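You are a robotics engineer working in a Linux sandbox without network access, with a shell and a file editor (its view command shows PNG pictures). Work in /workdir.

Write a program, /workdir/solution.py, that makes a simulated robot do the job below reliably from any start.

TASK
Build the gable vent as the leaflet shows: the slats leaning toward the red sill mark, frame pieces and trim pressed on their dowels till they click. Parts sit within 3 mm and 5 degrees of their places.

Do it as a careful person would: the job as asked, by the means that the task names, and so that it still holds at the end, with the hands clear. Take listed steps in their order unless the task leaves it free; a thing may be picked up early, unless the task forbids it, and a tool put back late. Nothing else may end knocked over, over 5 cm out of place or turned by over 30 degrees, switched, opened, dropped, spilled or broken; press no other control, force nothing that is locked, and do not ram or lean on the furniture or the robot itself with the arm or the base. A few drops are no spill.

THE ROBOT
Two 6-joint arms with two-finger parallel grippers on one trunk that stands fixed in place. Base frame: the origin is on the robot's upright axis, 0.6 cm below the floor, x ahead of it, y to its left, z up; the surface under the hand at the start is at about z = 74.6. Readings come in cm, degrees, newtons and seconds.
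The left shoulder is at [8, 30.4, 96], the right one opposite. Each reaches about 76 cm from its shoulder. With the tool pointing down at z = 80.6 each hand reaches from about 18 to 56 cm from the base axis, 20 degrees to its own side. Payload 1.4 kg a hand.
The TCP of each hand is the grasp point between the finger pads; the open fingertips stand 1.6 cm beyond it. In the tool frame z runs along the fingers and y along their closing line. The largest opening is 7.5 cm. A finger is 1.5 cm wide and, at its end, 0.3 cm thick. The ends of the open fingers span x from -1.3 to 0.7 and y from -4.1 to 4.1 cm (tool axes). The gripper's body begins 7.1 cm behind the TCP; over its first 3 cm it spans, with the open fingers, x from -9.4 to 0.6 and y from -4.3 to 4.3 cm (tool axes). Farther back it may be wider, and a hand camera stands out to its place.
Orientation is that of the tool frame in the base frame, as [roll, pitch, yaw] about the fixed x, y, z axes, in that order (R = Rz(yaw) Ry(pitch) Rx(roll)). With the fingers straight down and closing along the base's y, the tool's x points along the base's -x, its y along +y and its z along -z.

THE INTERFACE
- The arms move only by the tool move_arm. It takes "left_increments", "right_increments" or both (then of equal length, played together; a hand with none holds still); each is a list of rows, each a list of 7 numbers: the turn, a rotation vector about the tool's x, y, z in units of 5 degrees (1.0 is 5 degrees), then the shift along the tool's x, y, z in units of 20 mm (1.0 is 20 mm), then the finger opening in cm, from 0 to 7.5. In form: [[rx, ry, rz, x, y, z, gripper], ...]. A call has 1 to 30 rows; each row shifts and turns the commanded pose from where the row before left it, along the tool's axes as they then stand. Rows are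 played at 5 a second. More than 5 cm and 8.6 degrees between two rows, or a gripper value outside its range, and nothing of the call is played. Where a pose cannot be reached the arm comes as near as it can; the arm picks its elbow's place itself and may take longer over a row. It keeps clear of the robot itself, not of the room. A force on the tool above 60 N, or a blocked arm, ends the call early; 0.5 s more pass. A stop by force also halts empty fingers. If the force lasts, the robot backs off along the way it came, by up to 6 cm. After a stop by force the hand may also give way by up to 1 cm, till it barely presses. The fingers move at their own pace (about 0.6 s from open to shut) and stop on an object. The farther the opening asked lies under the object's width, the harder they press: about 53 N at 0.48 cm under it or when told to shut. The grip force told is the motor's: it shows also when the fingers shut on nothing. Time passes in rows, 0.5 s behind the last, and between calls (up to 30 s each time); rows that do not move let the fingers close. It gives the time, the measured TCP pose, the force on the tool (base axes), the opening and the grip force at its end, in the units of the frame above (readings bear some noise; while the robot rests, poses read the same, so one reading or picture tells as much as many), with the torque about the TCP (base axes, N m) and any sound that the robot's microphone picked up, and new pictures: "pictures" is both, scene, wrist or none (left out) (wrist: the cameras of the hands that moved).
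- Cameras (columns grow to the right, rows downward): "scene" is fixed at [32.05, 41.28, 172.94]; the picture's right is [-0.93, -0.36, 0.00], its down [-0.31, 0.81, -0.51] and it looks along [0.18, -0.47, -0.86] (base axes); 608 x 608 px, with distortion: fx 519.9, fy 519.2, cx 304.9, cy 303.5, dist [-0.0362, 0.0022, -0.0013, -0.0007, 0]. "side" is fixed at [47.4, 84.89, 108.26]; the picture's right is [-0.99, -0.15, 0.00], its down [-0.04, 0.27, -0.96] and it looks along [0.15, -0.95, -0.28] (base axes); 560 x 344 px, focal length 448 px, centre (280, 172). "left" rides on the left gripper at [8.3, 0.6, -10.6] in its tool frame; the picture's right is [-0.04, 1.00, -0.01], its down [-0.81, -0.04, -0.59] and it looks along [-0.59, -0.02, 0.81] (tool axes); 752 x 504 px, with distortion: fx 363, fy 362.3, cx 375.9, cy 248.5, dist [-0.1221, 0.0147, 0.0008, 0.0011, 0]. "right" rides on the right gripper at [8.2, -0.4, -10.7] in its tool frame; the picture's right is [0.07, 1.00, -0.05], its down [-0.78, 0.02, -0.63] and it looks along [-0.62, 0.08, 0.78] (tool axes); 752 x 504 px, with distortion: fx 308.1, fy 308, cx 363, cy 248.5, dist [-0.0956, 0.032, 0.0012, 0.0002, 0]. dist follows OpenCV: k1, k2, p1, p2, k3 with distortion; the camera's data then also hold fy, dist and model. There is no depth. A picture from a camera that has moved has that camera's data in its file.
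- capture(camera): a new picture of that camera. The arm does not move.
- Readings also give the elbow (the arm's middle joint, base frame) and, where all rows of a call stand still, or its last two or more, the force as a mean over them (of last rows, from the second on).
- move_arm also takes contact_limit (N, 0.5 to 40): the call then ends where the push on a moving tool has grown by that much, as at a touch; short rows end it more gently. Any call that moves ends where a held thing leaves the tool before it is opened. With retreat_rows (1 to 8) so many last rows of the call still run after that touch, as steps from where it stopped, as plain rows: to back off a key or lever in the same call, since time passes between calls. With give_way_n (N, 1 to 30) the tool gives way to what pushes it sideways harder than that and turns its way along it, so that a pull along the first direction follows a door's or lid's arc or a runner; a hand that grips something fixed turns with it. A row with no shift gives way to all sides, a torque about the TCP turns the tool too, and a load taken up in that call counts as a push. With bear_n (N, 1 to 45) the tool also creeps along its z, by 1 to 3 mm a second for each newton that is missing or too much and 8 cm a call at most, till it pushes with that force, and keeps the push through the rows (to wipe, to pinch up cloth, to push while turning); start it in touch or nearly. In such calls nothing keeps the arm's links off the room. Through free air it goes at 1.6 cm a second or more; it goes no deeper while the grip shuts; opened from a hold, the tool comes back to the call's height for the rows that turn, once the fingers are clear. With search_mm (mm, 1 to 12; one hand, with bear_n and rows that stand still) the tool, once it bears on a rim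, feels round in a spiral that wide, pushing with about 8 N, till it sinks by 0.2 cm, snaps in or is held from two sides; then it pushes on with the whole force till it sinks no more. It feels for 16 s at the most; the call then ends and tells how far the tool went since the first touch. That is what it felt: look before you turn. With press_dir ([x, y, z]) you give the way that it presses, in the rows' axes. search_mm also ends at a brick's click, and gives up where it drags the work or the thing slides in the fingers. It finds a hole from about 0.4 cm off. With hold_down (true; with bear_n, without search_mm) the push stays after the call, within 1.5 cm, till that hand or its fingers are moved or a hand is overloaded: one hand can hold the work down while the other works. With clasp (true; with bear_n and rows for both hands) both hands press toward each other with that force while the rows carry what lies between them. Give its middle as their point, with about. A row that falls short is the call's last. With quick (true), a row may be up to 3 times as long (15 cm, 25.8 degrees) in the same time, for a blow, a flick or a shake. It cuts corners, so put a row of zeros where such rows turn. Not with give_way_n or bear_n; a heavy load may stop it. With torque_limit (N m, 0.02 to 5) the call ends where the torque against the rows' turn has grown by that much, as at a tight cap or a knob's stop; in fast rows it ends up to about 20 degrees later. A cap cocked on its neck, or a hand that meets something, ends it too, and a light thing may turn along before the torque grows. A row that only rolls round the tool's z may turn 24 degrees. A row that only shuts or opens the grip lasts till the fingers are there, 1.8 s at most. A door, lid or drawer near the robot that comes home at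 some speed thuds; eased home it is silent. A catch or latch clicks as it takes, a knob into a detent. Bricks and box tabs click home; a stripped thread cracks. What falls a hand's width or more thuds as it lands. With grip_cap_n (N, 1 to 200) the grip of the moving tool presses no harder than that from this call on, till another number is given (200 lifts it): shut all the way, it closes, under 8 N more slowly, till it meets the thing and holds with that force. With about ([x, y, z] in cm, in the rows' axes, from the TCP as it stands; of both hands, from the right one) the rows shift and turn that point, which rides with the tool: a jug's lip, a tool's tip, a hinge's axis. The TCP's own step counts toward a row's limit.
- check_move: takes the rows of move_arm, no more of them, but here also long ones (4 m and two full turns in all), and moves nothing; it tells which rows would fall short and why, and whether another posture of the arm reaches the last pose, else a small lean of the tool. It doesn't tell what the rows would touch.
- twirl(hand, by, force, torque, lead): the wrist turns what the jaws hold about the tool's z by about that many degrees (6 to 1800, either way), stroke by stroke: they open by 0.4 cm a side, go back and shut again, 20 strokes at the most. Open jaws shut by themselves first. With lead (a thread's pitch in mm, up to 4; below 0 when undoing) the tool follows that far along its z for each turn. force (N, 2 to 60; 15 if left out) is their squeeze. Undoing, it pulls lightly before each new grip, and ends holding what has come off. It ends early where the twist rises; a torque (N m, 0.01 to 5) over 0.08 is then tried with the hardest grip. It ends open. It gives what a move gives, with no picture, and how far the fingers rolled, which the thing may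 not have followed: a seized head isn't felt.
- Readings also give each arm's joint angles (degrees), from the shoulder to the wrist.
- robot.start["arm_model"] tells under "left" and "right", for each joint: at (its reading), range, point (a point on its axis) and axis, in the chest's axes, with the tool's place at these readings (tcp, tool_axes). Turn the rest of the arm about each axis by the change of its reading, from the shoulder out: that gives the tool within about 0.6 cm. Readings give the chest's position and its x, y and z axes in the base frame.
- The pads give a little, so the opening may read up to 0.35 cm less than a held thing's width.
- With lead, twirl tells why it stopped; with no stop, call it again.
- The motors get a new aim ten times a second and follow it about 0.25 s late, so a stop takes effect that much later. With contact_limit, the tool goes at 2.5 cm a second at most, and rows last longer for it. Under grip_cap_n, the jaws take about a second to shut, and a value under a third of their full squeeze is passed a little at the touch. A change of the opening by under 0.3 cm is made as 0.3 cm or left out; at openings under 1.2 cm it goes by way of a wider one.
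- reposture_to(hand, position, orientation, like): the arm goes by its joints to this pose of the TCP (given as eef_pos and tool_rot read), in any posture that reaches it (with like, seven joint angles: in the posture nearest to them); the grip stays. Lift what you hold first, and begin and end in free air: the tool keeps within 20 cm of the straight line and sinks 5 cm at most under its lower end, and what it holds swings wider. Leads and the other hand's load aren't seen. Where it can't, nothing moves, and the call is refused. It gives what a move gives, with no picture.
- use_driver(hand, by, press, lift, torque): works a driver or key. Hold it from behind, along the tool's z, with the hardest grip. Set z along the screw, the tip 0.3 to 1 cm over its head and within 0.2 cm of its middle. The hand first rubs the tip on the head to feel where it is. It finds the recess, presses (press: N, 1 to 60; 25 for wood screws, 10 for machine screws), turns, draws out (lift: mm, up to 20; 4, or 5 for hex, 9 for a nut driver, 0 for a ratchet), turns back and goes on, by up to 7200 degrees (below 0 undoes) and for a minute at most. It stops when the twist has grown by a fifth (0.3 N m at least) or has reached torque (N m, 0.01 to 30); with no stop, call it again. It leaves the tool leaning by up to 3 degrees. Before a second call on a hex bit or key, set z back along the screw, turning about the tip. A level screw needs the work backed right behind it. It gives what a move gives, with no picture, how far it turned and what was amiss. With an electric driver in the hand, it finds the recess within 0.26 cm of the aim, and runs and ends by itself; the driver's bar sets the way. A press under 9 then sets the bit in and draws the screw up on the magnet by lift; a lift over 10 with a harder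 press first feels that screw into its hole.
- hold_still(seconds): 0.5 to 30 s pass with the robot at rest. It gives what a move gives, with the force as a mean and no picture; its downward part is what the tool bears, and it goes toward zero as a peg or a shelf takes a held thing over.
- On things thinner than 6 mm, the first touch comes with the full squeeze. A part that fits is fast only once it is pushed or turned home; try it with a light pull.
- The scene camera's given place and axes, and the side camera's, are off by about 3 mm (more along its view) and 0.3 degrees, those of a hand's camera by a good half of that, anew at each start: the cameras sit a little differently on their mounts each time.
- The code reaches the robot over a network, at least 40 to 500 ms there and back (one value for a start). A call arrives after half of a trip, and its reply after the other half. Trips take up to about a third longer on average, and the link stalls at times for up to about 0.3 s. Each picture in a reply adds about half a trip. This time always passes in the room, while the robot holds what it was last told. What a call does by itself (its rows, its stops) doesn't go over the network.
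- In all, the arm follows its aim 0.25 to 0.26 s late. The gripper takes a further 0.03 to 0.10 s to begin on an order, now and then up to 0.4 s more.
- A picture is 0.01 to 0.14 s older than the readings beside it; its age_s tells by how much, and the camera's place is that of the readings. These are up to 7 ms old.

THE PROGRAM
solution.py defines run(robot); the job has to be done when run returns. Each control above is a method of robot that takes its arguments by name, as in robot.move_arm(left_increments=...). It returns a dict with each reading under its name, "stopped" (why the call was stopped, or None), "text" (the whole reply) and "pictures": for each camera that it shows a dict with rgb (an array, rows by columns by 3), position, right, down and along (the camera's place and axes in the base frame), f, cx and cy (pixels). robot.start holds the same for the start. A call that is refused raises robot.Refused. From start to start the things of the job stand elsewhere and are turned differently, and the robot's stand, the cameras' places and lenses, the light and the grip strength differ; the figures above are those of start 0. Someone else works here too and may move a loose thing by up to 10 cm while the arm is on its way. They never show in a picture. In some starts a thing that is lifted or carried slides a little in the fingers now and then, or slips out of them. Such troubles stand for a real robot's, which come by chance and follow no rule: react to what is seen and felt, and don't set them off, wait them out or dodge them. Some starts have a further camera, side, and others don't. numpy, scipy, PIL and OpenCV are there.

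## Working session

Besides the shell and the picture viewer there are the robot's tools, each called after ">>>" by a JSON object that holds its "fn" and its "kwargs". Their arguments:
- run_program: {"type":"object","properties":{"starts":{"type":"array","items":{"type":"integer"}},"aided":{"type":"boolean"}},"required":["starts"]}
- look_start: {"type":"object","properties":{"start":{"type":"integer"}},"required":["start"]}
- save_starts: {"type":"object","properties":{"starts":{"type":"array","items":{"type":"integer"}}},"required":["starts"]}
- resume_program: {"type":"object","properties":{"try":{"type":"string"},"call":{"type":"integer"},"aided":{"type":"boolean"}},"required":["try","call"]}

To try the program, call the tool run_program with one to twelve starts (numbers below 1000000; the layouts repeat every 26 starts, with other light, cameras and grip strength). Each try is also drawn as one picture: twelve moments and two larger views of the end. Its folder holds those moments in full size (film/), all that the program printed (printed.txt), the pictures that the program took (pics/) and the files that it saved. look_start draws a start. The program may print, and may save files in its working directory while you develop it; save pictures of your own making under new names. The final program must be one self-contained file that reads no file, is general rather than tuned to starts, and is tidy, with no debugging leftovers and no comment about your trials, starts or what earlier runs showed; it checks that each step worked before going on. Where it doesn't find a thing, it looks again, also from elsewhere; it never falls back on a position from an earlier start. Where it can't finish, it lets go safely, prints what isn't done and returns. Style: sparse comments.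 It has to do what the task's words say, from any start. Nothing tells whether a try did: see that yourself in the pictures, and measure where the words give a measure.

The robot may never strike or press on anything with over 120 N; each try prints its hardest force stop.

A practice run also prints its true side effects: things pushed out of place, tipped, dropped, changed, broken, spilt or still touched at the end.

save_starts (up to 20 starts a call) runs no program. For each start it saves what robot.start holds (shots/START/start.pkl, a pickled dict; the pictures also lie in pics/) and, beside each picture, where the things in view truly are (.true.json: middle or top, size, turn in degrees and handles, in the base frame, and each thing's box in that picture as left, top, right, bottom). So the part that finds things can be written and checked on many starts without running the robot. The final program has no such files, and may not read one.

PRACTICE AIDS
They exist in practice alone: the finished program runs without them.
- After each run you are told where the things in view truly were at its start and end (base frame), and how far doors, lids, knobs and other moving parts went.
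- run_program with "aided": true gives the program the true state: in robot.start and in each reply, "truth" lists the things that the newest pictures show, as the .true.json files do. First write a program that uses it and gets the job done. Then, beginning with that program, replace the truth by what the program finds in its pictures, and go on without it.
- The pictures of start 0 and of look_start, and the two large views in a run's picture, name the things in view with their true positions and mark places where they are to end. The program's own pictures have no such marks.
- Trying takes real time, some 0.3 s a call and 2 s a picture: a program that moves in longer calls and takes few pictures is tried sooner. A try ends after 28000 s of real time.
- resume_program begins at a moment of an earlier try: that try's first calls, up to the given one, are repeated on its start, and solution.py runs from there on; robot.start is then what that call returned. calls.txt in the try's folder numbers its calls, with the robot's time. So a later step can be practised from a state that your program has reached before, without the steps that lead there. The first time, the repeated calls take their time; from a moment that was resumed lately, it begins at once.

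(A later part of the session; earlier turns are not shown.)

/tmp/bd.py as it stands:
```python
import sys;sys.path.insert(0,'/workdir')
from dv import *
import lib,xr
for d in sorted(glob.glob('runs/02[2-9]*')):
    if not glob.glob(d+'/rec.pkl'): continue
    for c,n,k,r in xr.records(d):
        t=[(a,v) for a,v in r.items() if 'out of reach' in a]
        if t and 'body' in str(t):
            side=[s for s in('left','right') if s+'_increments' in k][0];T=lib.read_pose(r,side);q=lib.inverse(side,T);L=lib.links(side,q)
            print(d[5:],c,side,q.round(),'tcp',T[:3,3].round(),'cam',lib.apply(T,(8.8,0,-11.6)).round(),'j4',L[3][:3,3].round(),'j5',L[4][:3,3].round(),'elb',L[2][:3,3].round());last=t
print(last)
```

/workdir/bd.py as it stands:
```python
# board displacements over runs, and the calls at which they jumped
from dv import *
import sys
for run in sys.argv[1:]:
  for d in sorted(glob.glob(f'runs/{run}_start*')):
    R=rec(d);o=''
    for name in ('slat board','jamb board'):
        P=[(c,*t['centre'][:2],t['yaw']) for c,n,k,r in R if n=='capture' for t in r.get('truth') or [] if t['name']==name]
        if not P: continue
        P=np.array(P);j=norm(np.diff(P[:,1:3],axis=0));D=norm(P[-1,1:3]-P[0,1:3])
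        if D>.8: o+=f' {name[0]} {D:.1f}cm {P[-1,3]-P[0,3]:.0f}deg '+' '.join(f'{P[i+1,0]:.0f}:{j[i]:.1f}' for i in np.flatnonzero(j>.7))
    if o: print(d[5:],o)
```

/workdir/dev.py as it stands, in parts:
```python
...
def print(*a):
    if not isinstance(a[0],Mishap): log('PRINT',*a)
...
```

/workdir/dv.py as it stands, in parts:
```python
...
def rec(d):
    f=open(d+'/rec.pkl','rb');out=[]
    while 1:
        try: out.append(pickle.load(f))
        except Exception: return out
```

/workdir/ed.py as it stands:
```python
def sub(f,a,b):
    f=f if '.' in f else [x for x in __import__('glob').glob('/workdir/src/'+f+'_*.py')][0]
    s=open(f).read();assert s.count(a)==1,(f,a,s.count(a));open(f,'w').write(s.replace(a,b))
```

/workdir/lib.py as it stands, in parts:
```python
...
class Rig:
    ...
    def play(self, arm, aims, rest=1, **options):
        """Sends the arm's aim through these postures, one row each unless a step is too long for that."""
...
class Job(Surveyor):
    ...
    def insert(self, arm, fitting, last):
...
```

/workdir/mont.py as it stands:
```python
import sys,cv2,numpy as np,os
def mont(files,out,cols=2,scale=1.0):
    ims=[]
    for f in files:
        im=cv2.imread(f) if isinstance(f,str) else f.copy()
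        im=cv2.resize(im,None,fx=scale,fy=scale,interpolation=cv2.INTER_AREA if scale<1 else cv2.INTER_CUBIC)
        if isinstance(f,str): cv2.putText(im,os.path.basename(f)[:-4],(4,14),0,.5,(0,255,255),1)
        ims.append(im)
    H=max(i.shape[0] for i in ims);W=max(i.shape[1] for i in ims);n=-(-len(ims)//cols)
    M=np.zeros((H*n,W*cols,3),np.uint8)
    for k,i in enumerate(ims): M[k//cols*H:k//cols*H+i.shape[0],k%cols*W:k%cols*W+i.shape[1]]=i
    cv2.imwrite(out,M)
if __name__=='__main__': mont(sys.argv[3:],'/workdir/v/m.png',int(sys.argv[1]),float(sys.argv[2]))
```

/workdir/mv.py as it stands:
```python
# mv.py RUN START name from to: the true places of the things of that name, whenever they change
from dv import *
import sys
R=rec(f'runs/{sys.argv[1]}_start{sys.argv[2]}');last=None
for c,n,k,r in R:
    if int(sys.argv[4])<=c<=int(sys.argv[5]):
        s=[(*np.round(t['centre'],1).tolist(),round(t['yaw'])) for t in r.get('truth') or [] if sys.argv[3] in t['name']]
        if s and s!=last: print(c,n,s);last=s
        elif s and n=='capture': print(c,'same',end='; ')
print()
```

>>> {"fn": "run_program", "kwargs": {"starts": [318,344,370,322,325,332,333,335,336,314], "aided": true}}

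```text
start 318: the program ran to its end; ended at 2043 s after 1027 calls; force stops 0; side effects: none; picture: runs/045_start318/film.png
truly, at the start (base frame, cm): screened back frame middle [53.4, 0.6, 75.9], turned 95.0 degrees; cedar slat middle [35.4, -26.5, 78.3], turned 97.0 degrees; cedar slat middle [39.1, -26.0, 78.3], turned 97.0 degrees; cedar slat middle [42.9, -25.5, 78.3], turned 97.0 degrees; cedar slat middle [46.6, -25.1, 78.3], turned 97.0 degrees; cedar slat middle [50.4, -24.6, 78.3], turned 97.0 degrees; left jamb middle [42.7, 18.1, 78.7], turned -93.0 degrees; right jamb middle [43.2, 23.5, 78.7], turned -85.0 degrees; frame rail middle [54.6, -25.4, 78.7], turned -81.0 degrees; frame rail middle [58.2, -23.2, 78.7], turned 104.0 degrees; long trim middle [42.5, 40.4, 76.5], turned 94.0 degrees; long trim middle [42.3, 32.0, 76.5], turned -87.0 degrees; short trim middle [51.8, -41.5, 76.5], turned -20.0 degrees; short trim middle [66.8, -34.9, 76.4], turned -7.0 degrees; jamb board middle [43.8, 29.7, 77.2], turned -86.0 degrees; slat board middle [49.6, -29.5, 77.2], turned -83.0 degrees
truly, at the end (base frame, cm): screened back frame middle [39.0, 1.0, 75.9], turned 90.0 degrees; cedar slat middle [30.4, 1.0, 78.4], turned 90.0 degrees; cedar slat middle [34.6, 0.9, 78.4], turned 90.0 degrees; cedar slat middle [38.9, 1.0, 78.4], turned 90.0 degrees; cedar slat middle [43.2, 1.1, 78.4], turned 90.0 degrees; cedar slat middle [47.5, 1.0, 78.4], turned 90.0 degrees; left jamb middle [39.0, -7.6, 79.0], turned 91.0 degrees; right jamb middle [38.9, 9.5, 79.0], turned 90.0 degrees; frame rail middle [26.5, 0.9, 79.0], turned -90.0 degrees; frame rail middle [51.4, 1.1, 79.0], turned -90.0 degrees; long trim middle [38.9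, 9.8, 81.7], turned 90.0 degrees; long trim middle [39.0, -7.9, 81.7], turned 91.0 degrees; short trim middle [26.5, 0.9, 81.7], turned 90.0 degrees; short trim middle [51.4, 1.1, 81.7], turned 91.0 degrees; jamb board middle [43.8, 29.7, 77.2], turned -86.0 degrees

start 344: the program ran to its end; ended at 2545 s after 1067 calls; force stops 0; side effects: none; picture: runs/045_start344/film.png
truly, at the start (base frame, cm): screened back frame middle [53.4, 0.6, 75.9], turned 95.0 degrees; cedar slat middle [35.4, -26.4, 78.3], turned 97.0 degrees; cedar slat middle [39.1, -26.0, 78.3], turned 97.0 degrees; cedar slat middle [42.9, -25.5, 78.3], turned 97.0 degrees; cedar slat middle [46.6, -25.0, 78.3], turned 97.0 degrees; cedar slat middle [50.4, -24.6, 78.3], turned 97.0 degrees; left jamb middle [42.7, 18.1, 78.7], turned -93.0 degrees; right jamb middle [43.2, 23.5, 78.7], turned -85.0 degrees; frame rail middle [54.6, -25.4, 78.7], turned -81.0 degrees; frame rail middle [58.2, -23.2, 78.7], turned 104.0 degrees; long trim middle [42.5, 40.4, 76.5], turned 94.0 degrees; long trim middle [42.3, 32.0, 76.5], turned -87.0 degrees; short trim middle [51.8, -41.5, 76.5], turned -20.0 degrees; short trim middle [66.8, -34.9, 76.4], turned -7.0 degrees; slat board middle [49.6, -29.5, 77.2], turned -83.0 degrees; jamb board middle [43.7, 29.7, 77.2], turned -86.0 degrees
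truly, at the end (base frame, cm): screened back frame middle [40.2, -0.3, 75.9], turned 92.0 degrees; cedar slat middle [31.7, -0.6, 78.4], turned -88.0 degrees; cedar slat middle [35.9, -0.4, 78.4], turned 92.0 degrees; cedar slat middle [44.5, -0.1, 78.4], turned 92.0 degrees; cedar slat middle [48.8, 0.0, 78.4], turned 92.0 degrees; cedar slat middle [40.2, -0.3, 78.4], turned 92.0 degrees; left jamb middle [40.5, -8.9, 79.0], turned 92.0 degrees; right jamb middle [40.0, 8.2, 79.0], turned 92.0 degrees; frame rail middle [27.8, -0.7, 79.0], turned -88.0 degrees; frame rail middle [52.7, 0.1, 79.0], turned -88.0 degrees; long trim middle [40.0, 8.5, 81.7], turned 92.0 degrees; long trim middle [40.5, -9.2, 81.7], turned 92.0 degrees; short trim middle [27.8, -0.7, 81.7], turned 92.0 degrees; short trim middle [52.7, 0.1, 81.7], turned 92.0 degrees; jamb board middle [43.7, 29.7, 77.2], turned -86.0 degrees

start 370: the program ran to its end; ended at 2166 s after 1095 calls; force stops 0; side effects: none; picture: runs/045_start370/film.png
truly, at the start (base frame, cm): screened back frame middle [53.4, 0.6, 75.9], turned 95.0 degrees; cedar slat middle [35.4, -26.4, 78.3], turned 97.0 degrees; cedar slat middle [39.1, -26.0, 78.3], turned 97.0 degrees; cedar slat middle [42.9, -25.5, 78.3], turned 97.0 degrees; cedar slat middle [46.6, -25.0, 78.3], turned 97.0 degrees; cedar slat middle [50.4, -24.6, 78.3], turned 97.0 degrees; left jamb middle [42.7, 18.1, 78.7], turned -93.0 degrees; right jamb middle [43.2, 23.5, 78.7], turned -85.0 degrees; frame rail middle [54.6, -25.4, 78.7], turned -81.0 degrees; frame rail middle [58.2, -23.2, 78.7], turned 104.0 degrees; long trim middle [42.5, 40.4, 76.5], turned 94.0 degrees; long trim middle [42.3, 32.0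, 76.5], turned -87.0 degrees; short trim middle [51.8, -41.5, 76.5], turned -20.0 degrees; short trim middle [66.8, -34.9, 76.4], turned -7.0 degrees; slat board middle [49.6, -29.5, 77.2], turned -83.0 degrees; jamb board middle [43.7, 29.7, 77.2], turned -86.0 degrees
truly, at the end (base frame, cm): screened back frame middle [40.7, -1.2, 75.9], turned 91.0 degrees; cedar slat middle [44.9, -1.1, 78.4], turned 91.0 degrees; cedar slat middle [49.2, -0.9, 78.4], turned 91.0 degrees; cedar slat middle [40.6, -1.3, 78.4], turned 91.0 degrees; cedar slat middle [36.4, -1.3, 78.4], turned 91.0 degrees; cedar slat middle [32.1, -1.4, 78.4], turned 91.0 degrees; left jamb middle [40.9, -9.7, 79.0], turned 91.0 degrees; right jamb middle [40.4, 7.4, 79.0], turned 91.0 degrees; frame rail middle [28.2, -1.5, 79.0], turned 91.0 degrees; frame rail middle [53.1, -0.9, 79.0], turned -89.0 degrees; long trim middle [40.4, 7.7, 81.7], turned 91.0 degrees; long trim middle [40.9, -10.0, 81.7], turned 92.0 degrees; short trim middle [28.2, -1.5, 81.7], turned 91.0 degrees; short trim middle [53.1, -0.9, 81.7], turned 91.0 degrees; jamb board middle [43.7, 29.7, 77.2], turned -86.0 degrees

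start 322: the program ran to its end; ended at 1394 s after 786 calls; force stops 0; side effects: none; picture: runs/045_start322/film.png
truly, at the start (base frame, cm): screened back frame middle [57.0, 8.4, 74.3], turned -81.0 degrees; cedar slat middle [34.8, -24.4, 76.7], turned 102.0 degrees; cedar slat middle [38.5, -23.6, 76.7], turned 102.0 degrees; cedar slat middle [42.1, -22.8, 76.7], turned 102.0 degrees; cedar slat middle [45.8, -22.0, 76.7], turned 102.0 degrees; cedar slat middle [49.4, -21.2, 76.7], turned 102.0 degrees; left jamb middle [45.1, 31.2, 77.0], turned 99.0 degrees; right jamb middle [44.3, 22.5, 77.0], turned 105.0 degrees; frame rail middle [53.0, -19.7, 77.0], turned 92.0 degrees; frame rail middle [64.7, -13.1, 74.8], turned 132.0 degrees; long trim middle [48.2, 47.2, 74.8], turned -69.0 degrees; long trim middle [44.2, 37.2, 74.8], turned 101.0 degrees; short trim middle [44.0, -39.8, 74.8], turned -128.0 degrees; short trim middle [59.2, -37.3, 74.8], turned 85.0 degrees; jamb board middle [45.0, 35.0, 75.6], turned -81.0 degrees; slat board middle [49.0, -26.1, 75.6], turned -78.0 degrees
truly, at the end (base frame, cm): screened back frame middle [42.2, 3.7, 74.3], turned -64.0 degrees; cedar slat middle [49.8, 7.5, 76.7], turned -64.0 degrees; cedar slat middle [46.0, 5.7, 76.7], turned -64.0 degrees; cedar slat middle [42.2, 3.8, 76.7], turned 116.0 degrees; cedar slat middle [38.4, 2.0, 76.7], turned 116.0 degrees; cedar slat middle [34.7, 0.1, 76.7], turned 116.0 degrees; left jamb middle [38.6, 11.3, 77.3], turned -64.0 degrees; right jamb middle [45.9, -3.8, 77.3], turned -64.0 degrees; frame rail middle [53.2, 9.1, 77.3], turned 116.0 degrees; frame rail middle [31.2, -1.6, 77.3], turned 116.0 degrees; long trim middle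 [46.0, -4.1, 80.1], turned -64.0 degrees; long trim middle [38.4, 11.6, 80.1], turned 116.0 degrees; short trim middle [53.2, 9.1, 80.1], turned -64.0 degrees; short trim middle [31.2, -1.6, 80.1], turned -64.0 degrees; jamb board middle [45.0, 35.0, 75.6], turned -81.0 degrees

start 325: the program ran to its end; ended at 1322 s after 744 calls; force stops 0; side effects: none; picture: runs/045_start325/film.png
truly, at the start (base frame, cm): screened back frame middle [56.6, -13.7, 74.9], turned -96.0 degrees; cedar slat middle [28.1, -32.2, 77.3], turned 83.0 degrees; cedar slat middle [31.7, -32.6, 77.3], turned 83.0 degrees; cedar slat middle [35.3, -33.1, 77.3], turned 82.0 degrees; cedar slat middle [38.9, -33.6, 77.3], turned 83.0 degrees; cedar slat middle [42.5, -34.0, 77.3], turned 83.0 degrees; left jamb middle [41.9, 8.6, 77.6], turned -119.0 degrees; right jamb middle [47.4, 15.4, 77.6], turned 79.0 degrees; frame rail middle [48.6, -34.3, 77.6], turned 85.0 degrees; frame rail middle [52.7, -36.7, 77.6], turned 78.0 degrees; long trim middle [55.1, 32.8, 75.5], turned 86.0 degrees; long trim middle [46.6, 23.2, 75.5], turned -114.0 degrees; short trim middle [30.8, -49.7, 75.5], turned -88.0 degrees; short trim middle [48.0, -51.2, 75.5], turned 81.0 degrees; jamb board middle [48.0, 20.6, 76.2], turned -95.0 degrees; slat board middle [40.6, -38.4, 76.2], turned -97.0 degrees
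truly, at the end (base frame, cm): screened back frame middle [43.9, -10.8, 74.9], turned -102.0 degrees; cedar slat middle [52.0, -12.5, 77.3], turned 78.0 degrees; cedar slat middle [48.0, -11.6, 77.3], turned -102.0 degrees; cedar slat middle [44.0, -10.7, 77.3], turned -102.0 degrees; cedar slat middle [40.0, -10.0, 77.3], turned 78.0 degrees; cedar slat middle [35.9, -9.2, 77.3], turned 78.0 degrees; left jamb middle [45.6, -2.8, 77.9], turned -102.0 degrees; right jamb middle [42.2, -18.8, 77.9], turned -102.0 degrees; frame rail middle [55.6, -13.3, 77.9], turned -102.0 degrees; frame rail middle [32.3, -8.3, 77.9], turned -102.0 degrees; long trim middle [42.2, -19.1, 80.5], turned 78.0 degrees; long trim middle [45.7, -2.5, 80.5], turned -102.0 degrees; short trim middle [55.6, -13.3, 80.5], turned -102.0 degrees; short trim middle [32.3, -8.3, 80.5], turned 78.0 degrees; slat board middle [40.6, -38.4, 76.2], turned -97.0 degrees

start 332: the program ran to its end; ended at 1570 s after 842 calls; force stops 0; side effects: none; picture: runs/045_start332/film.png
truly, at the start (base frame, cm): screened back frame middle [57.2, -10.1, 76.0], turned -105.0 degrees; cedar slat middle [30.3, -30.9, 78.4], turned 77.0 degrees; cedar slat middle [33.9, -31.7, 78.4], turned 77.0 degrees; cedar slat middle [37.6, -32.5, 78.4], turned 77.0 degrees; cedar slat middle [41.2, -33.4, 78.4], turned 77.0 degrees; cedar slat middle [44.8, -34.2, 78.4], turned 77.0 degrees; left jamb middle [46.1, 17.6, 78.8], turned 92.0 degrees; right jamb middle [48.6, 9.8, 78.8], turned 96.0 degrees; frame rail middle [50.7, -34.4, 78.8], turned -117.0 degrees; frame rail middle [61.3, -33.9, 76.6], turned 104.0 degrees; long trim middle [45.8, 31.3, 76.6], turned -82.0 degrees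; long trim middle [45.8, 24.4, 76.6], turned 99.0 degrees; short trim middle [33.5, -48.1, 76.6], turned -2.0 degrees; short trim middle [47.1, -52.9, 76.6], turned 149.0 degrees; slat board middle [42.5, -38.5, 77.4], turned -103.0 degrees; jamb board middle [46.8, 21.0, 77.4], turned -81.0 degrees
truly, at the end (base frame, cm): screened back frame middle [43.4, -10.4, 76.0], turned -98.0 degrees; cedar slat middle [51.8, -11.6, 78.5], turned 82.0 degrees; cedar slat middle [47.6, -11.0, 78.5], turned 82.0 degrees; cedar slat middle [43.4, -10.3, 78.5], turned 82.0 degrees; cedar slat middle [39.2, -9.9, 78.5], turned 82.0 degrees; cedar slat middle [35.0, -9.2, 78.5], turned -98.0 degrees; left jamb middle [44.6, -2.0, 79.1], turned -98.0 degrees; right jamb middle [42.2, -18.7, 79.1], turned -98.0 degrees; frame rail middle [55.5, -12.1, 79.1], turned -98.0 degrees; frame rail middle [31.2, -8.6, 79.1], turned 82.0 degrees; long trim middle [44.6, -1.7, 81.8], turned -98.0 degrees; long trim middle [42.2, -19.0, 81.8], turned 82.0 degrees; short trim middle [55.5, -12.1, 81.8], turned -98.0 degrees; short trim middle [31.2, -8.6, 81.8], turned -98.0 degrees; slat board middle [42.5, -38.5, 77.4], turned -103.0 degrees; jamb board middle [46.8, 21.0, 77.4], turned -81.0 degrees

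start 333: the program ran to its end; ended at 1272 s after 756 calls; force stops 0; side effects: none; picture: runs/045_start333/film.png
truly, at the start (base frame, cm): screened back frame middle [56.5, 0.4, 75.4], turned -90.0 degrees; cedar slat middle [35.2, -25.3, 77.8], turned 92.0 degrees; cedar slat middle [38.9, -25.2, 77.8], turned 92.0 degrees; cedar slat middle [42.5, -25.1, 77.8], turned 92.0 degrees; cedar slat middle [46.2, -25.0, 77.8], turned 92.0 degrees; cedar slat middle [49.8, -24.9, 77.8], turned 92.0 degrees; left jamb middle [48.6, 27.5, 78.1], turned 115.0 degrees; right jamb middle [48.9, 19.3, 78.0], turned 112.0 degrees; frame rail middle [55.4, -25.1, 78.1], turned 97.0 degrees; frame rail middle [65.5, -19.8, 76.0], turned -7.0 degrees; long trim middle [45.1, 43.2, 75.9], turned 97.0 degrees; long trim middle [45.9, 35.3, 75.9], turned 102.0 degrees; short trim middle [38.1, -40.5, 75.9], turned 22.0 degrees; short trim middle [62.6, -41.4, 75.9], turned -164.0 degrees; slat board middle [48.6, -29.5, 76.7], turned -88.0 degrees; jamb board middle [46.8, 32.9, 76.7], turned -83.0 degrees
truly, at the end (base frame, cm): screened back frame middle [43.5, 2.1, 75.4], turned -68.0 degrees; cedar slat middle [51.2, 5.2, 77.8], turned 112.0 degrees; cedar slat middle [47.3, 3.7, 77.8], turned 112.0 degrees; cedar slat middle [43.5, 2.1, 77.8], turned -68.0 degrees; cedar slat middle [39.6, 0.6, 77.8], turned 112.0 degrees; cedar slat middle [35.8, -1.0, 77.8], turned -68.0 degrees; left jamb middle [40.4, 9.8, 78.4], turned -68.0 degrees; right jamb middle [46.6, -5.6, 78.4], turned -68.0 degrees; frame rail middle [32.4, -2.5, 78.4], turned 112.0 degrees; frame rail middle [54.7, 6.6, 78.4], turned 112.0 degrees; long trim middle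 [40.3, 10.0, 81.1], turned 112.0 degrees; long trim middle [46.7, -5.8, 81.1], turned -68.0 degrees; short trim middle [54.7, 6.6, 81.1], turned 112.0 degrees; short trim middle [32.4, -2.5, 81.1], turned -68.0 degrees; jamb board middle [46.8, 32.9, 76.7], turned -83.0 degrees

start 335: the program ran to its end; ended at 1500 s after 775 calls; force stops 0; side effects: none; picture: runs/045_start335/film.png
truly, at the start (base frame, cm): screened back frame middle [55.9, -9.0, 74.7], turned -89.0 degrees; cedar slat middle [31.8, -34.0, 77.1], turned 85.0 degrees; cedar slat middle [35.5, -34.4, 77.1], turned 85.0 degrees; cedar slat middle [39.2, -34.7, 77.1], turned 85.0 degrees; cedar slat middle [42.9, -35.1, 77.1], turned 85.0 degrees; cedar slat middle [46.6, -35.4, 77.1], turned 85.0 degrees; left jamb middle [42.2, 19.6, 77.5], turned -103.0 degrees; right jamb middle [47.8, 13.5, 77.5], turned 74.0 degrees; frame rail middle [51.3, -30.3, 77.5], turned 79.0 degrees; frame rail middle [56.7, -37.1, 75.5], turned -93.0 degrees; long trim middle [49.5, 36.9, 75.3], turned 84.0 degrees; long trim middle [49.3, 28.6, 75.3], turned -95.0 degrees; short trim middle [30.9, -51.4, 75.3], turned -89.0 degrees; short trim middle [51.2, -53.3, 75.3], turned -47.0 degrees; jamb board middle [48.5, 24.0, 76.1], turned -98.0 degrees; slat board middle [44.8, -39.9, 76.1], turned -95.0 degrees
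truly, at the end (base frame, cm): screened back frame middle [43.6, -8.2, 74.7], turned -97.0 degrees; cedar slat middle [52.0, -9.2, 77.1], turned -97.0 degrees; cedar slat middle [47.8, -8.7, 77.1], turned -97.0 degrees; cedar slat middle [43.6, -8.2, 77.1], turned -97.0 degrees; cedar slat middle [39.4, -7.7, 77.1], turned -97.0 degrees; cedar slat middle [35.2, -7.1, 77.1], turned 83.0 degrees; left jamb middle [44.6, 0.1, 77.8], turned -97.0 degrees; right jamb middle [42.6, -16.6, 77.8], turned -97.0 degrees; frame rail middle [55.7, -9.7, 77.8], turned 83.0 degrees; frame rail middle [31.4, -6.7, 77.8], turned -97.0 degrees; long trim middle [44.6, 0.4, 80.5], turned 83.0 degrees; long trim middle [42.5, -16.9, 80.5], turned -97.0 degrees; short trim middle [55.7, -9.7, 80.5], turned -97.0 degrees; short trim middle [31.4, -6.7, 80.5], turned 83.0 degrees; slat board middle [44.6, -39.9, 76.1], turned -95.0 degrees

start 336: the program ran to its end; ended at 1352 s after 731 calls; force stops 0; side effects: none; picture: runs/045_start336/film.png
truly, at the start (base frame, cm): screened back frame middle [64.6, -13.5, 75.4], turned -112.0 degrees; cedar slat middle [35.4, -35.4, 77.7], turned 86.0 degrees; cedar slat middle [38.8, -37.2, 77.7], turned 85.0 degrees; cedar slat middle [42.5, -36.0, 77.7], turned 86.0 degrees; cedar slat middle [46.0, -36.3, 77.7], turned 86.0 degrees; cedar slat middle [49.6, -36.5, 77.7], turned 86.0 degrees; left jamb middle [55.2, 17.4, 78.0], turned 66.0 degrees; right jamb middle [54.3, 11.2, 78.0], turned 55.0 degrees; frame rail middle [54.7, -31.0, 76.1], turned -99.0 degrees; frame rail middle [59.4, -36.9, 78.0], turned 78.0 degrees; long trim middle [72.7, 22.8, 75.9], turned 56.0 degrees; long trim middle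 [59.1, 23.9, 75.9], turned -126.0 degrees; short trim middle [33.4, -52.7, 75.9], turned -104.0 degrees; short trim middle [58.4, -53.7, 75.9], turned -55.0 degrees; slat board middle [47.9, -40.9, 76.6], turned -94.0 degrees; jamb board middle [58.4, 20.2, 76.6], turned -119.0 degrees
truly, at the end (base frame, cm): screened back frame middle [44.1, -7.9, 75.4], turned -23.0 degrees; cedar slat middle [47.2, -0.5, 77.7], turned 157.0 degrees; cedar slat middle [45.8, -4.2, 77.7], turned 157.0 degrees; cedar slat middle [44.2, -7.9, 77.7], turned 157.0 degrees; cedar slat middle [42.6, -11.6, 77.7], turned 157.0 degrees; cedar slat middle [41.0, -15.3, 77.7], turned -23.0 degrees; left jamb middle [36.7, -4.8, 78.3], turned -23.0 degrees; right jamb middle [51.5, -11.1, 78.3], turned -23.0 degrees; frame rail middle [39.5, -18.7, 78.3], turned 157.0 degrees; frame rail middle [48.8, 2.8, 78.3], turned -23.0 degrees; long trim middle [51.8, -11.2, 80.9], turned -23.0 degrees; long trim middle [36.5, -4.6, 80.9], turned 157.0 degrees; short trim middle [48.8, 2.8, 80.9], turned 157.0 degrees; short trim middle [39.5, -18.7, 80.9], turned -23.0 degrees; slat board middle [47.9, -40.9, 76.7], turned -94.0 degrees

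start 314: the program ran to its end; ended at 1318 s after 760 calls; force stops 0; side effects: none; picture: runs/045_start314/film.png
truly, at the start (base frame, cm): screened back frame middle [50.3, 6.9, 76.0], turned -6.0 degrees; cedar slat middle [34.6, -23.8, 78.2], turned 98.0 degrees; cedar slat middle [38.1, -23.3, 78.2], turned 98.0 degrees; cedar slat middle [41.6, -22.8, 78.2], turned -82.0 degrees; cedar slat middle [45.1, -22.4, 78.2], turned 98.0 degrees; cedar slat middle [48.5, -21.9, 78.2], turned 98.0 degrees; left jamb middle [31.7, 32.6, 76.9], turned -158.0 degrees; right jamb middle [37.2, 26.8, 78.6], turned 97.0 degrees; frame rail middle [51.9, -21.6, 78.6], turned 94.0 degrees; frame rail middle [56.6, -19.5, 78.6], turned 98.0 degrees; long trim middle [40.2, 45.8, 76.5], turned 88.0 degrees; long trim middle [38.2, 39.6, 76.5], turned 91.0 degrees; short trim middle [38.7, -39.3, 76.5], turned 38.0 degrees; short trim middle [68.4, -32.5, 76.1], turned -177.0 degrees; jamb board middle [38.8, 36.3, 77.2], turned -89.0 degrees; slat board middle [47.9, -26.5, 77.2], turned -82.0 degrees
truly, at the end (base frame, cm): screened back frame middle [40.1, 4.9, 76.0], turned -6.0 degrees; cedar slat middle [41.0, 12.8, 78.3], turned -6.0 degrees; cedar slat middle [40.6, 8.8, 78.3], turned -6.0 degrees; cedar slat middle [40.1, 4.9, 78.3], turned 174.0 degrees; cedar slat middle [39.7, 0.9, 78.3], turned 174.0 degrees; cedar slat middle [39.2, -3.0, 78.3], turned 174.0 degrees; left jamb middle [32.2, 5.8, 78.9], turned -6.0 degrees; right jamb middle [48.0, 4.0, 78.9], turned -6.0 degrees; frame rail middle [41.4, 16.4, 78.9], turned 174.0 degrees; frame rail middle [38.8, -6.6, 78.9], turned 174.0 degrees; long trim middle [48.3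, 4.0, 81.4], turned 174.0 degrees; long trim middle [31.9, 5.8, 81.4], turned -6.0 degrees; short trim middle [41.4, 16.4, 81.4], turned 174.0 degrees; short trim middle [38.8, -6.6, 81.4], turned 174.0 degrees; jamb board middle [38.8, 36.3, 77.2], turned -89.0 degrees; slat board middle [47.9, -26.5, 77.2], turned -82.0 degrees
```

```bash
cd /workdir && ./lb 045 '*' 12; python3 bd.py 045
```

```text
== 045_start314 40:su<l5(41,5,-7)<l19<r12..p! 125:rija<l4..p! 183:hera<r17<l9....p! 273:sira<r4...p! 329:sl5<r3... 381:sl4<r3.. 425:sl3<r3.. 469:sl2<r3.. 511:sl1<r6... 570:letr<l4..p! 621:ritr<l5.!. 653:hetr<r13....p! 723:sitr<r11.!. BUILT END760
== 045_start318 40:su<r5(46,-0,95)<r16..p! 105:rija<r17
  111 out of the right arm's reach |(46,-0,95)<l21<r14..p! 210:hera<r4
  215 things have moved near the rail |(45,-1,95)<r4....p! 302:sira<r2(34,2,75)<r6...p! 404:sl5<r4.. 446:sl4<r5.. 488:sl3<r6.. 530:sl2<r10.. 574:sl1<r2(33,-1,119)<r26<l22.. 688:letr<l5..p! 746:ritr<r2(39,-2,98)<l4...p! 848:hetr<r2
  889 the right arm was stopped: row 1 (row 1: the arm can't take that pose from this posture; short by 0.0 cm and 3.0 degrees) |(39,1,90)<r5..p! 958:sitr<r18<l9..p! BUILT END1027
== 045_start322 40:su<l5(41,3,-67)<l6..p! 112:rija<l3..p! 163:hera<l26...p! 222:sira<r23
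  236 the fingers didn't get round the rail |(42,2,-64)<l26<r7...p! 324:sl5<r3T... 388:sl4<r3.. 431:sl3<r3.. 470:sl2<r3.. 510:sl1<r6.. 552:letr<l4..p! 601:ritr<l10.!. 646:hetr<r17<l10...p! 731:sitr<r7..p! BUILT END786
== 045_start325 40:su<r5(44,-11,-102)<l4..p! 113:rija<r9..p! 174:hera<r4..!. 227:sira<r3...p! 291:sl5<r3.. 332:sl4<r3.. 375:sl3<r3... 436:sl2<r3.. 480:sl1<r6.. 520:letr<l6...!. 584:ritr<l14..p! 637:hetr<r5..p! 689:sitr<r4..p! BUILT END744
== 045_start332 40:su<r5(43,-10,-98)<l19<r10..p! 130:rija<l18<r8..p! 198:hera<r6...p! 260:sira<r23<l13...p! 346:sl5<r3.. 387:sl4<r3.. 436:sl3<r3.. 476:sl2<r3.t. 519:sl1<r6.. 565:letr<l6
  571 the long trim isn't where it should be |f(43,-10,-98)<l6...p! 657:ritr<l16..p! 712:hetr<r6
  720 the short trim slipped out of the fingers |f(43,-10,-98)<r6..p! 792:sitr<r5..p! BUILT END842
== 045_start333 40:su<l5(43,1,-68)<l5..p! 112:rija<l9..p! 170:hera<r18<l10...p! 238:sira<r3...p! 294:sl5<r3.. 335:sl4<r3.t.. 393:sl3<r3.. 438:sl2<r3.. 480:sl1<r6.. 527:letr<l4..p! 582:ritr<l11.!. 617:hetr<r20<l12...p! 702:sitr<r8..p! BUILT END756
== 045_start335f 66:su<r5(44,-9,-96)<l5..p! 136:rija<r7..p! 207:hera<r7...p! 266:sira<r18<l9...p! 346:sl5<r3.. 389:sl4<r3.. 433:sl3<r3.. 475:sl2<r3.. 523:sl1<r6.. 566:letr<l6..p! 622:ritr<l15..p! 676:hetr<r6..p! 726:sitr<r5..p! BUILT END775
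== 045_start336 40:su<r9(44,-8,-22)<l4..p! 106:rija<r13.!. 148:hera<r8...p! 210:sira<r19<l12...p! 292:sl5<r3.. 333:sl4<r3.. 374:sl3<r3.. 414:sl2<r3.. 456:sl1<r6.. 494:letr<l6..p! 548:ritr<l25<r12..p! 618:hetr<r5...p! 681:sitr<r8..p! BUILT END731
== 045_start344 40:su<r5(45,-0,95)<r16
  65 the right arm was stopped: stopped in row 2 (right hand): the held thing left the tool; the commanded pose is now the measured one |(45,-0,95)<r18<l23..p! 161:rija<r19
  165 the right jamb isn't where it should be |(45,-0,95)<l20<r13..!. 257:hera<r4...p! 319:sira<l2(33,-2,91)<r6...!. 418:sl5<r5.. 462:sl4<r7.. 503:sl3<r11T.t. 545:sl2<r2
  589 the right arm was stopped: row 1 (row 1: the arm can't take that pose from this posture; short by 0.0 cm and 4.0 degrees) |
  590 the right arm was stopped: row 4 (row 4: joint 4 at its end (1 is at the shoulder); short by 0.7 cm and 0.0 degrees) |<l2(33,-2,111)<r16<l11... 703:sl1<r22<l18.. 768:letr<l5.!. 805:ritr<r2<r2
  861 the right arm was stopped: row 1 (row 1: the arm can't take that pose from this posture; short by 0.0 cm and 4.0 degrees) |<r2(40,-0,92)<l4..p! 940:hetr<r4..p! 994:sitr<r18<l10..p! BUILT END1067
== 045_start370 40:su<r5(40,-1,88)<r10...p! 121:rija<r17<l8..p! 195:hera<r4...p! 253:sira<r16...p! 323:sl5<r8.. 365:sl4<l1(34,-0,89)<r7.. 456:sl3<l1(32,0,90)<r10.. 545:sl2<l2(32,1,96)<l11.t
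  625 the slat isn't where it should be |(32,1,96).. 666:sl1<l2<l2
  722 the left arm was stopped: row 1 (row 1: the arm can't take that pose from this posture; short by 0.0 cm and 4.0 degrees) |(33,-3,113)<l17.. 780:letr<l5..p! 831:ritr<r2<r2
  883 the right arm was stopped: row 1 (row 1: the arm can't take that pose from this posture; short by 0.0 cm and 4.0 degrees) |<r2(41,-2,91)<l4...p! 973:hetr<r5..p! 1025:sitr<r18<l11..p! BUILT END1095
```

```bash
cd /workdir && cat > /tmp/q.py <<'E'
import sys; sys.path.insert(0,'/workdir')
from dv import *
for s,a,b,side in((344,583,592,'right'),(344,855,863,'right'),(370,716,724,'left'),(318,884,891,'right')):
  R=rec(f'runs/045_start{s}');print('--',s)
  for c,n,k,r in R:
    if a<=c<=b and n=='move_arm':
        t=[(*np.round(t['centre'],1).tolist(),round(t['yaw'])) for t in r.get('truth') or [] if 'back frame' in t['name']][:1]
        rows=k.get(side+'_increments',[[0]*7])
        print(c,len(rows),np.round(rows[0],2).tolist(),r[side+'_eef_pos'],r[side+'_joint angles'],r[side+'_width'],str(r['stopped'])[:20],t,[v[:30] for kk,v in r.items() if 'out of' in kk])
E
python3 - < /tmp/q.py; grep -n "JOINT_LOW" src/*.py | head -4; awk '$1>=583 && $1<=592' runs/045_start344/log.txt | cut -c1-160
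```

```text
-- 344
583 2 [-0.06, -0.04, -0.01, -0.04, -0.07, -0.07, 4.98] [36.65, -11.14, 83.34] [27.6, 40.7, 0.0, 84.8, 61.3, 88.0, 26.7] 5.0 None [(32.8, -2.4, 75.9, 91)] []
584 7 [0.09, 0.17, 0.01, 0.07, -0.02, 0.63, 4.98] [36.3, -11.05, 79.61] [27.9, 43.7, 0.0, 88.9, 54.2, 88.0, 27.0] 5.0 None [(32.8, -2.4, 75.9, 91)] []
585 2 [0.01, -0.04, 0.02, -0.18, -0.02, -0.14, 4.98] [36.33, -11.11, 79.48] [27.9, 44.1, 0.0, 88.6, 54.4, 88.3, 27.0] 5.0 None [(32.8, -2.4, 75.9, 91)] []
586 2 [-0.15, 0.04, -0.03, -0.01, 0.01, -0.12, 4.98] [36.44, -11.2, 79.52] [27.7, 44.1, 0.0, 88.4, 54.4, 88.1, 26.5] 5.0 None [(32.8, -2.4, 75.9, 91)] []
587 2 [0.0, 0.0, 0.0, 0.0, 0.0, 0.0, 0.0] [36.45, -11.21, 79.52] [27.6, 44.1, 0.0, 88.4, 54.4, 88.1, 26.5] 2.33 None [(32.8, -2.4, 75.9, 91)] []
588 7 [-0.46, -0.67, -0.86, -0.95, 0.73, -0.46, 0.0] [41.61, -7.99, 79.59] [30.5, 59.2, 0.0, 59.7, 67.9, 89.0, 8.4] 2.33 None [(35.2, -1.1, 75.9, 112)] []
589 2 [0.0, 0.0, 0.0, 0.0, 0.0, 0.0, 4.98] [41.56, -8.1, 79.62] [30.4, 59.1, 0.0, 59.9, 67.9, 89.2, 8.5] 4.92 None [(35.2, -1.1, 75.9, 112)] ["row 1 (row 1: the arm can't ta"]
590 30 [0.08, -0.15, -0.11, 0.01, 0.03, -1.6, 4.98] [42.5, -7.33, 87.57] [30.7, 60.4, 0.0, 39.1, 87.2, 89.3, 8.4] 4.92 None [(35.2, -1.1, 75.9, 112)] ['row 4 (row 4: joint 4 at its e']
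591 21 [-0.07, -0.89, 0.44, -0.16, -1.21, -1.29, 4.98] [31.63, -39.7, 114.42] [-21.1, -35.5, 0.0, 109.6, 45.2, 89.4, -0.1] 4.92 None [(35.2, -1.1, 75.9, 112)] []
-- 344
855 2 [0.07, -0.11, 0.11, -0.13, -0.17, -0.07, 4.57] [26.63, -6.02, 83.71] [56.4, 30.2, 0.0, 101.6, 55.2, 93.2, -42.5] 4.62 None [(38.5, -3.6, 75.9, 99)] []
856 5 [-0.08, 0.09, 0.0, 0.14, 0.1, 0.46, 4.57] [26.67, -6.38, 80.96] [55.9, 32.8, 0.0, 104.6, 49.7, 93.1, -42.5] 4.62 None [(38.5, -3.6, 75.9, 99)] []
857 2 [0.06, -0.05, -0.1, -0.24, -0.05, -0.13, 4.57] [26.56, -6.34, 80.75] [56.1, 33.3, 0.0, 104.4, 49.7, 93.1, -42.5] 4.62 None [(38.5, -3.6, 75.9, 99)] []
858 2 [0.13, -0.06, -0.04, -0.05, -0.04, -0.29, 4.57] [26.64, -6.2, 80.85] [56.1, 33.2, 0.0, 104.2, 49.8, 93.1, -42.7] 4.62 None [(38.5, -3.6, 75.9, 99)] []
859 2 [0.0, 0.0, 0.0, 0.0, 0.0, 0.0, 0.0] [26.59, -6.22, 80.85] [56.2, 33.2, 0.0, 104.2, 49.9, 93.0, -42.7] 1.9 None [(38.5, -3.6, 75.9, 99)] []
860 7 [0.55, -0.52, 0.05, -1.22, -0.55, -0.31, 0.0] [26.17, 0.6, 81.01] [60.8, 44.6, 0.0, 83.8, 59.0, 91.9, -29.3] 1.9 None [(38.2, 1.2, 75.9, 90)] []
861 2 [0.0, 0.0, 0.0, 0.0, 0.0, 0.0, 4.57] [26.14, 0.44, 81.04] [60.8, 44.6, 0.0, 83.9, 59.3, 91.9, -29.2] 4.6 None [(38.2, 1.2, 75.9, 90)] ["row 1 (row 1: the arm can't ta"]
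862 30 [-0.01, -0.16, 0.02, 0.08, 0.28, -1.47, 4.57] [32.48, -37.53, 114.47] [-13.3, -34.5, 0.0, 108.5, 46.1, 95.4, 3.9] 4.6 None [(38.2, 1.2, 75.9, 90)] []
863 2 [0.12, 0.01, -0.24, 0.18, -1.01, 0.17, 4.57] [31.81, -39.43, 114.13] [-19.5, -35.1, 0.0, 109.7, 45.3, 90.9, 0.0] 4.6 None [(38.2, 1.2, 75.9, 90)] []
-- 370
717 5 [0.19, 0.23, -0.05, 0.14, -0.18, 0.89, 4.57] [44.9, 4.52, 84.17] [35.3, 47.8, 0.0, 67.8, 55.9, 86.2, -39.8] 4.62 None [(33.8, -0.8, 75.9, 108)] []
718 2 [0.0, -0.01, -0.08, 0.03, 0.12, 0.08, 4.57] [44.94, 4.71, 83.64] [35.1, 48.4, 0.0, 67.9, 55.7, 86.2, -39.7] 4.62 None [(33.8, -0.8, 75.9, 108)] []
719 7 [0.04, 0.05, 0.02, 0.07, -0.1, 0.38, 4.57] [45.04, 4.07, 79.98] [35.7, 51.9, 0.0, 70.0, 49.8, 86.2, -39.2] 4.62 None [(33.8, -0.8, 75.9, 108)] []
720 2 [0.0, 0.0, 0.0, 0.0, 0.0, 0.0, 0.0] [44.97, 4.04, 79.92] [35.7, 52.0, 0.0, 70.0, 49.9, 86.1, -39.2] 1.91 None [(33.8, -0.8, 75.9, 108)] []
721 4 [0.55, -0.44, -0.58, -0.78, -0.94, -0.22, 0.0] [43.91, 3.15, 80.03] [36.9, 51.6, 0.0, 70.4, 49.8, 86.3, -32.7] 1.91 None [(33.3, -2.6, 75.9, 113)] []
722 2 [0.0, 0.0, 0.0, 0.0, 0.0, 0.0, 4.57] [44.04, 3.35, 79.96] [36.7, 51.7, 0.0, 70.4, 49.7, 86.5, -33.0] 4.62 None [(33.3, -2.6, 75.9, 113)] ["row 1 (row 1: the arm can't ta"]
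723 29 [-0.11, -0.01, 0.01, 0.05, 0.07, -1.22, 4.57] [30.41, 38.46, 114.79] [-18.2, -37.5, 0.0, 108.6, 48.7, 91.7, 0.7] 4.62 None [(33.3, -2.6, 75.9, 113)] []
724 2 [0.19, 0.34, 0.09, 0.12, 0.08, 1.33, 4.57] [32.22, 39.38, 113.65] [-19.6, -34.1, 0.0, 109.8, 45.1, 90.3, 0.2] 4.62 None [(33.3, -2.6, 75.9, 113)] []
-- 318
884 6 [-0.02, -0.0, 0.03, -0.01, -0.01, 0.26, 4.53] [26.89, -6.1, 80.64] [54.2, 30.7, 0.0, 107.4, 45.3, 90.1, -42.4] 4.5 None [(38.9, -2.8, 75.9, 98)] []
885 2 [0.01, -0.15, -0.04, -0.22, -0.11, -0.04, 4.53] [26.86, -6.14, 80.44] [54.2, 31.2, 0.0, 107.3, 45.4, 90.0, -42.4] 4.5 None [(38.9, -2.8, 75.9, 98)] []
886 2 [0.07, -0.14, -0.03, -0.14, -0.07, -0.14, 4.53] [26.88, -6.07, 80.44] [54.2, 31.2, 0.0, 107.2, 45.3, 89.9, -42.4] 4.5 None [(38.9, -2.8, 75.9, 98)] []
887 2 [0.0, 0.0, 0.0, 0.0, -0.0, 0.0, 0.0] [26.98, -5.93, 80.48] [54.3, 31.2, 0.0, 107.1, 45.1, 90.0, -42.5] 1.91 None [(38.9, -2.8, 75.9, 98)] []
888 5 [0.57, -0.24, 0.06, -1.4, -0.59, -0.54, 0.0] [26.88, -0.54, 80.65] [58.2, 39.6, 0.0, 92.3, 51.1, 89.9, -31.2] 1.91 None [(39.0, 1.0, 75.9, 90)] []
889 2 [0.0, 0.0, 0.0, 0.0, 0.0, 0.0, 4.53] [26.88, -0.64, 80.62] [58.2, 39.6, 0.0, 92.3, 51.3, 89.9, -31.3] 4.54 None [(39.0, 1.0, 75.9, 90)] ["row 1 (row 1: the arm can't ta"]
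890 28 [0.03, -0.14, 0.0, 0.09, 0.13, -1.1, 4.53] [32.27, -37.79, 114.74] [-13.8, -34.5, 0.0, 107.9, 46.6, 95.5, 3.5] 4.54 None [(39.0, 1.0, 75.9, 90)] []
891 2 [-0.12, 0.04, -0.22, 0.28, -0.77, 0.3, 4.53] [31.88, -39.46, 114.0] [-20.3, -35.0, 0.0, 109.9, 45.0, 89.4, -0.5] 4.54 None [(39.0, 1.0, 75.9, 90)] []
src/a_geometry.py:113:JOINT_LOW = np.array([-100, -60, -64, -178, -88, -118.0])
src/a_geometry.py:155:    return np.minimum((q - JOINT_LOW) * (1, 1, 0.35, 1, 1, 1), JOINT_HIGH - q).min(-1)
src/h_motion.py:31:        aims = [arm.aim, *(np.clip(aim, JOINT_LOW, JOINT_HIGH) for aim in aims)]
583   settle 0.10/0.13 in 3
586   settle 0.14/0.15 in 2
589  !! right hand out of reach, approached as far as the arm can : row 1 (row 1: the arm can't take that pose from this posture; short by 0.0 cm and 4.0 degree
589  MISHAP the right arm was stopped: row 1 (row 1: the arm can't take that pose from this posture; short by 0.0 cm and 4.0 degrees)
589 survey 
590  !! right hand out of reach, approached as far as the arm can : row 4 (row 4: joint 4 at its end (1 is at the shoulder); short by 0.7 cm and 0.0 degrees)
590  MISHAP the right arm was stopped: row 4 (row 4: joint 4 at its end (1 is at the shoulder); short by 0.7 cm and 0.0 degrees)
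590 survey 
```

```bash
cd /workdir && grep -n "def line" -A8 src/a_geometry.py && cat > /tmp/e.py <<'E'
import sys; sys.path.insert(0,'/workdir')
from ed import sub
sub('j','''            stops, grip = [frame.pose, *way[1:]], frame.local
''','''            stops, grip = [frame.pose, *way[1:], way[-1]], frame.local
''')
sub('h','''        self.play(arm, [], 2, **options)
''','''        try:
            self.play(arm, [], 2, **options)
        except Halt:
            self.play(arm, [], 2, **options)
''')
E
python3 - < /tmp/e.py; awk '$1>=222 && $1<=238' runs/045_start322/log.txt | cut -c1-160; python3 mv.py 045 322 frame 222 262; awk '$1>=55 && $1<=66 || $1>=161 && $1<=166' runs/045_start344/log.txt | cut -c1-160;  python3 mv.py 045 344 jamb 55 170 | cut -c1-150
```

```text
75:def line(A, B, cm=2.0, degrees=7.0):
76-    d = between(A, B)
77-    n = int(max(1, np.ceil(norm(d[3:]) / cm), np.ceil(norm(d[:3]) / degrees)))
78-    return np.array([twist(d * k / n, A[:3, 3]) @ A for k in range(1, n + 1)])
79-
80-
81-def spread(degrees, cm, axes=None):
82-    """Square root of a twist's covariance, from its deviations along the axes of a pose."""
83-    S = np.diag(np.r_[np.ones(3) * degrees, np.ones(3) * cm])
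222  see l ri80/253 fr68/133 RA81/120 
222  see r RA0/0 [ 0.02 -0.07  0.17 -0.01  0.01  0.02]
222 truth ([51.9, 8.8, 77.4], 114.0, 0) ([40.8, 3.7, 74.3], -66.0, 0)
222 CHECKPOINT sill rail
222 fill >sill rail
222  fetch >sill rail
222   close_on rail@[ 64 -14  75] G(r c23.0 [ -0.    0.6 -51.6   1.    0.6  18.    0. ])
224    adrift 1 [ 0.15 -0.89  1.73 -0.98 -0.19 -0.01] [ 29.  65. -35. -54. -42. -44.]
227    see r bo58/117 fr50/19 RA77/115 
227    see s bo53/137 fr68/82 RA83/30 [-0.05  0.11  0.13  0.04 -0.02  0.02]
231    settle 0.74/0.13 in 3
234    settle 2.47/0.15 in 2
236    MISHAP the fingers didn't get round the rail
236 survey 
222 capture [(40.8, 3.7, 74.3, -66), (51.9, 8.8, 77.4, 114), (64.7, -13.1, 74.8, 132)]
226 same; 227 same; 228 move_arm [(41.1, 3.6, 74.3, -65), (52.2, 8.7, 77.4, 115), (64.7, -13.1, 74.8, 132)]
229 move_arm [(41.1, 3.5, 74.3, -65), (52.2, 8.7, 77.4, 115), (64.7, -13.1, 74.8, 132)]
232 move_arm [(41.9, 3.0, 74.3, -64), (52.9, 8.5, 77.4, 117), (64.7, -13.1, 74.8, 132)]
234 move_arm [(41.9, 3.0, 74.3, -63), (52.9, 8.5, 77.4, 117), (64.7, -13.1, 74.8, 132)]
235 move_arm [(42.0, 3.0, 74.3, -63), (52.9, 8.5, 77.4, 117), (64.7, -13.1, 74.8, 132)]
236 move_arm [(41.8, 3.1, 74.3, -64), (52.8, 8.5, 77.4, 116), (64.7, -13.1, 74.8, 132)]
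239 same; 242 same; 245 same; 250 same; 253 same; 257 same; 258 same; 262 move_arm [(41.8, 3.1, 74.3, -64), (52.8, 8.5, 77.4, 116), (64.7, -13.1, 74.8, 131)]

 57    see r ri79/140 lo85/141 lo83/105 fr81/134 LE81/270 
 57    see s bo59/103 fr75/118 LE68/26 [ 0.06 -0.41 -0.02  0.   -0.01  0.02]
 59    settle 0.04/0.13 in 1
 61    settle 0.13/0.15 in 1
 63    !! stopped : stopped in row 2 (right hand): the held thing left the tool; the commanded pose is now the measured one
 63    !! stopped in row 2 (right hand) : the held thing left the tool; the commanded pose is now the measured one
 65    MISHAP the right arm was stopped: stopped in row 2 (right hand): the held thing left the tool; the commanded pose is now the measured one
 65 survey 
161  see l LE0/0 
161  see r bo79/133 ri26/114 fr70/244 LE79/157 [ 0.04  0.05 -0.08  0.02 -0.02  0.01]
161 truth ([45.2, -8.8, 79.0], 95.0, 0) ([44.4, -0.3, 75.9], 95.0, 0)
161 CHECKPOINT right jamb
161 fill >right jamb
161  fetch >right jamb
161   close_on right jamb@[43 24 78] G(r c19.1 [-0.1 -7.8 35.4  3.3  1.3  2.7  8.9])
165    see r lo78/129 lo63/114 fr76/150 RI22/134 
165    see s bo58/102 fr73/129 RI73/46 [ 0. -0.  0. -0. -0. -0.]
165    MISHAP the right jamb isn't where it should be
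165 survey 
55 hold_still [(42.7, 18.1, 78.7, -93), (43.2, 23.5, 78.7, -85), (43.7, 29.7, 77.2, -86)]
56 same; 57 same; 62 move_arm [(42.7, 17.9, 78.8, -94), (43.2, 23.5, 78.7, -85), (43.7, 29.7, 77.2, -86)]
63 move_arm [(42.7, 17.7, 78.9, -105), (43.4, 24.4, 78.7, -90), (43.7, 29.7, 77.2, -86)]
64 move_arm [(43.0, 18.9, 78.7, -104), (43.4, 24.4, 78.7, -91), (43.7, 29.7, 77.2, -86)]
69 same; 72 same; 75 same; 79 same; 82 same; 87 same; 88 same; 94 move_arm [(43.0, 18.8, 78.7, -104), (43.4, 24.4, 78.7, -91), (43.7, 29.7, 77.2, -86)
95 move_arm [(42.8, 18.6, 78.8, -110), (43.5, 25.0, 78.7, -94), (43.7, 29.7, 77.2, -86)]
96 move_arm [(42.8, 18.6, 78.8, -113), (43.6, 25.3, 78.7, -96), (43.7, 29.7, 77.2, -86)]
97 move_arm [(42.7, 18.5, 78.9, -115), (43.7, 25.6, 78.7, -98), (43.7, 29.7, 77.2, -86)]
98 move_arm [(41.9, 17.5, 85.6, -114), (43.7, 25.6, 78.7, -98), (43.7, 29.7, 77.2, -86)]
100 same; 101 same; 103 same; 104 same; 105 move_arm [(49.1, 14.3, 89.7, 81), (43.7, 25.6, 78.7, -98), (43.7, 29.7, 77.2, -86)]
106 move_arm [(51.3, 10.3, 86.2, 16), (43.7, 25.6, 78.7, -98), (43.7, 29.7, 77.2, -86)]
108 same; 109 same; 112 same; 113 same; 118 move_arm [(51.3, 10.3, 86.2, 17), (43.7, 25.6, 78.7, -98), (43.7, 29.7, 77.2, -86)]
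120 move_arm [(51.3, 10.2, 86.2, 17), (43.7, 25.6, 78.7, -98), (43.7, 29.7, 77.2, -86)]
121 move_arm [(51.3, 10.3, 86.2, 17), (43.7, 25.6, 78.7, -98), (43.7, 29.7, 77.2, -86)]
123 same; 124 same; 125 move_arm [(55.3, 3.8, 97.4, -115), (43.7, 25.6, 78.7, -98), (43.7, 29.7, 77.2, -86)]
126 move_arm [(44.8, -9.4, 82.9, 96), (43.7, 25.6, 78.7, -98), (43.7, 29.7, 77.2, -86)]
129 same; 130 same; 131 move_arm [(44.9, -9.1, 81.0, 95), (43.7, 25.6, 78.7, -98), (43.7, 29.7, 77.2, -86)]
132 move_arm [(45.0, -9.1, 80.4, 95), (43.7, 25.6, 78.7, -98), (43.7, 29.7, 77.2, -86)]
134 same; 135 same; 136 move_arm [(45.2, -8.8, 80.2, 95), (43.7, 25.6, 78.7, -98), (43.7, 29.7, 77.2, -86)]
138 move_arm [(45.2, -8.8, 80.3, 95), (43.7, 25.6, 78.7, -98), (43.7, 29.7, 77.2, -86)]
139 move_arm [(45.2, -8.8, 79.1, 95), (43.7, 25.6, 78.7, -98), (43.7, 29.7, 77.2, -86)]
142 same; 143 same; 147 same; 148 same; 153 same; 156 move_arm [(45.2, -8.8, 79.0, 95), (43.7, 25.6, 78.7, -98), (43.7, 29.7, 77.2, -86)]
160 same; 161 same; 164 same; 165 same; 169 same; 
```

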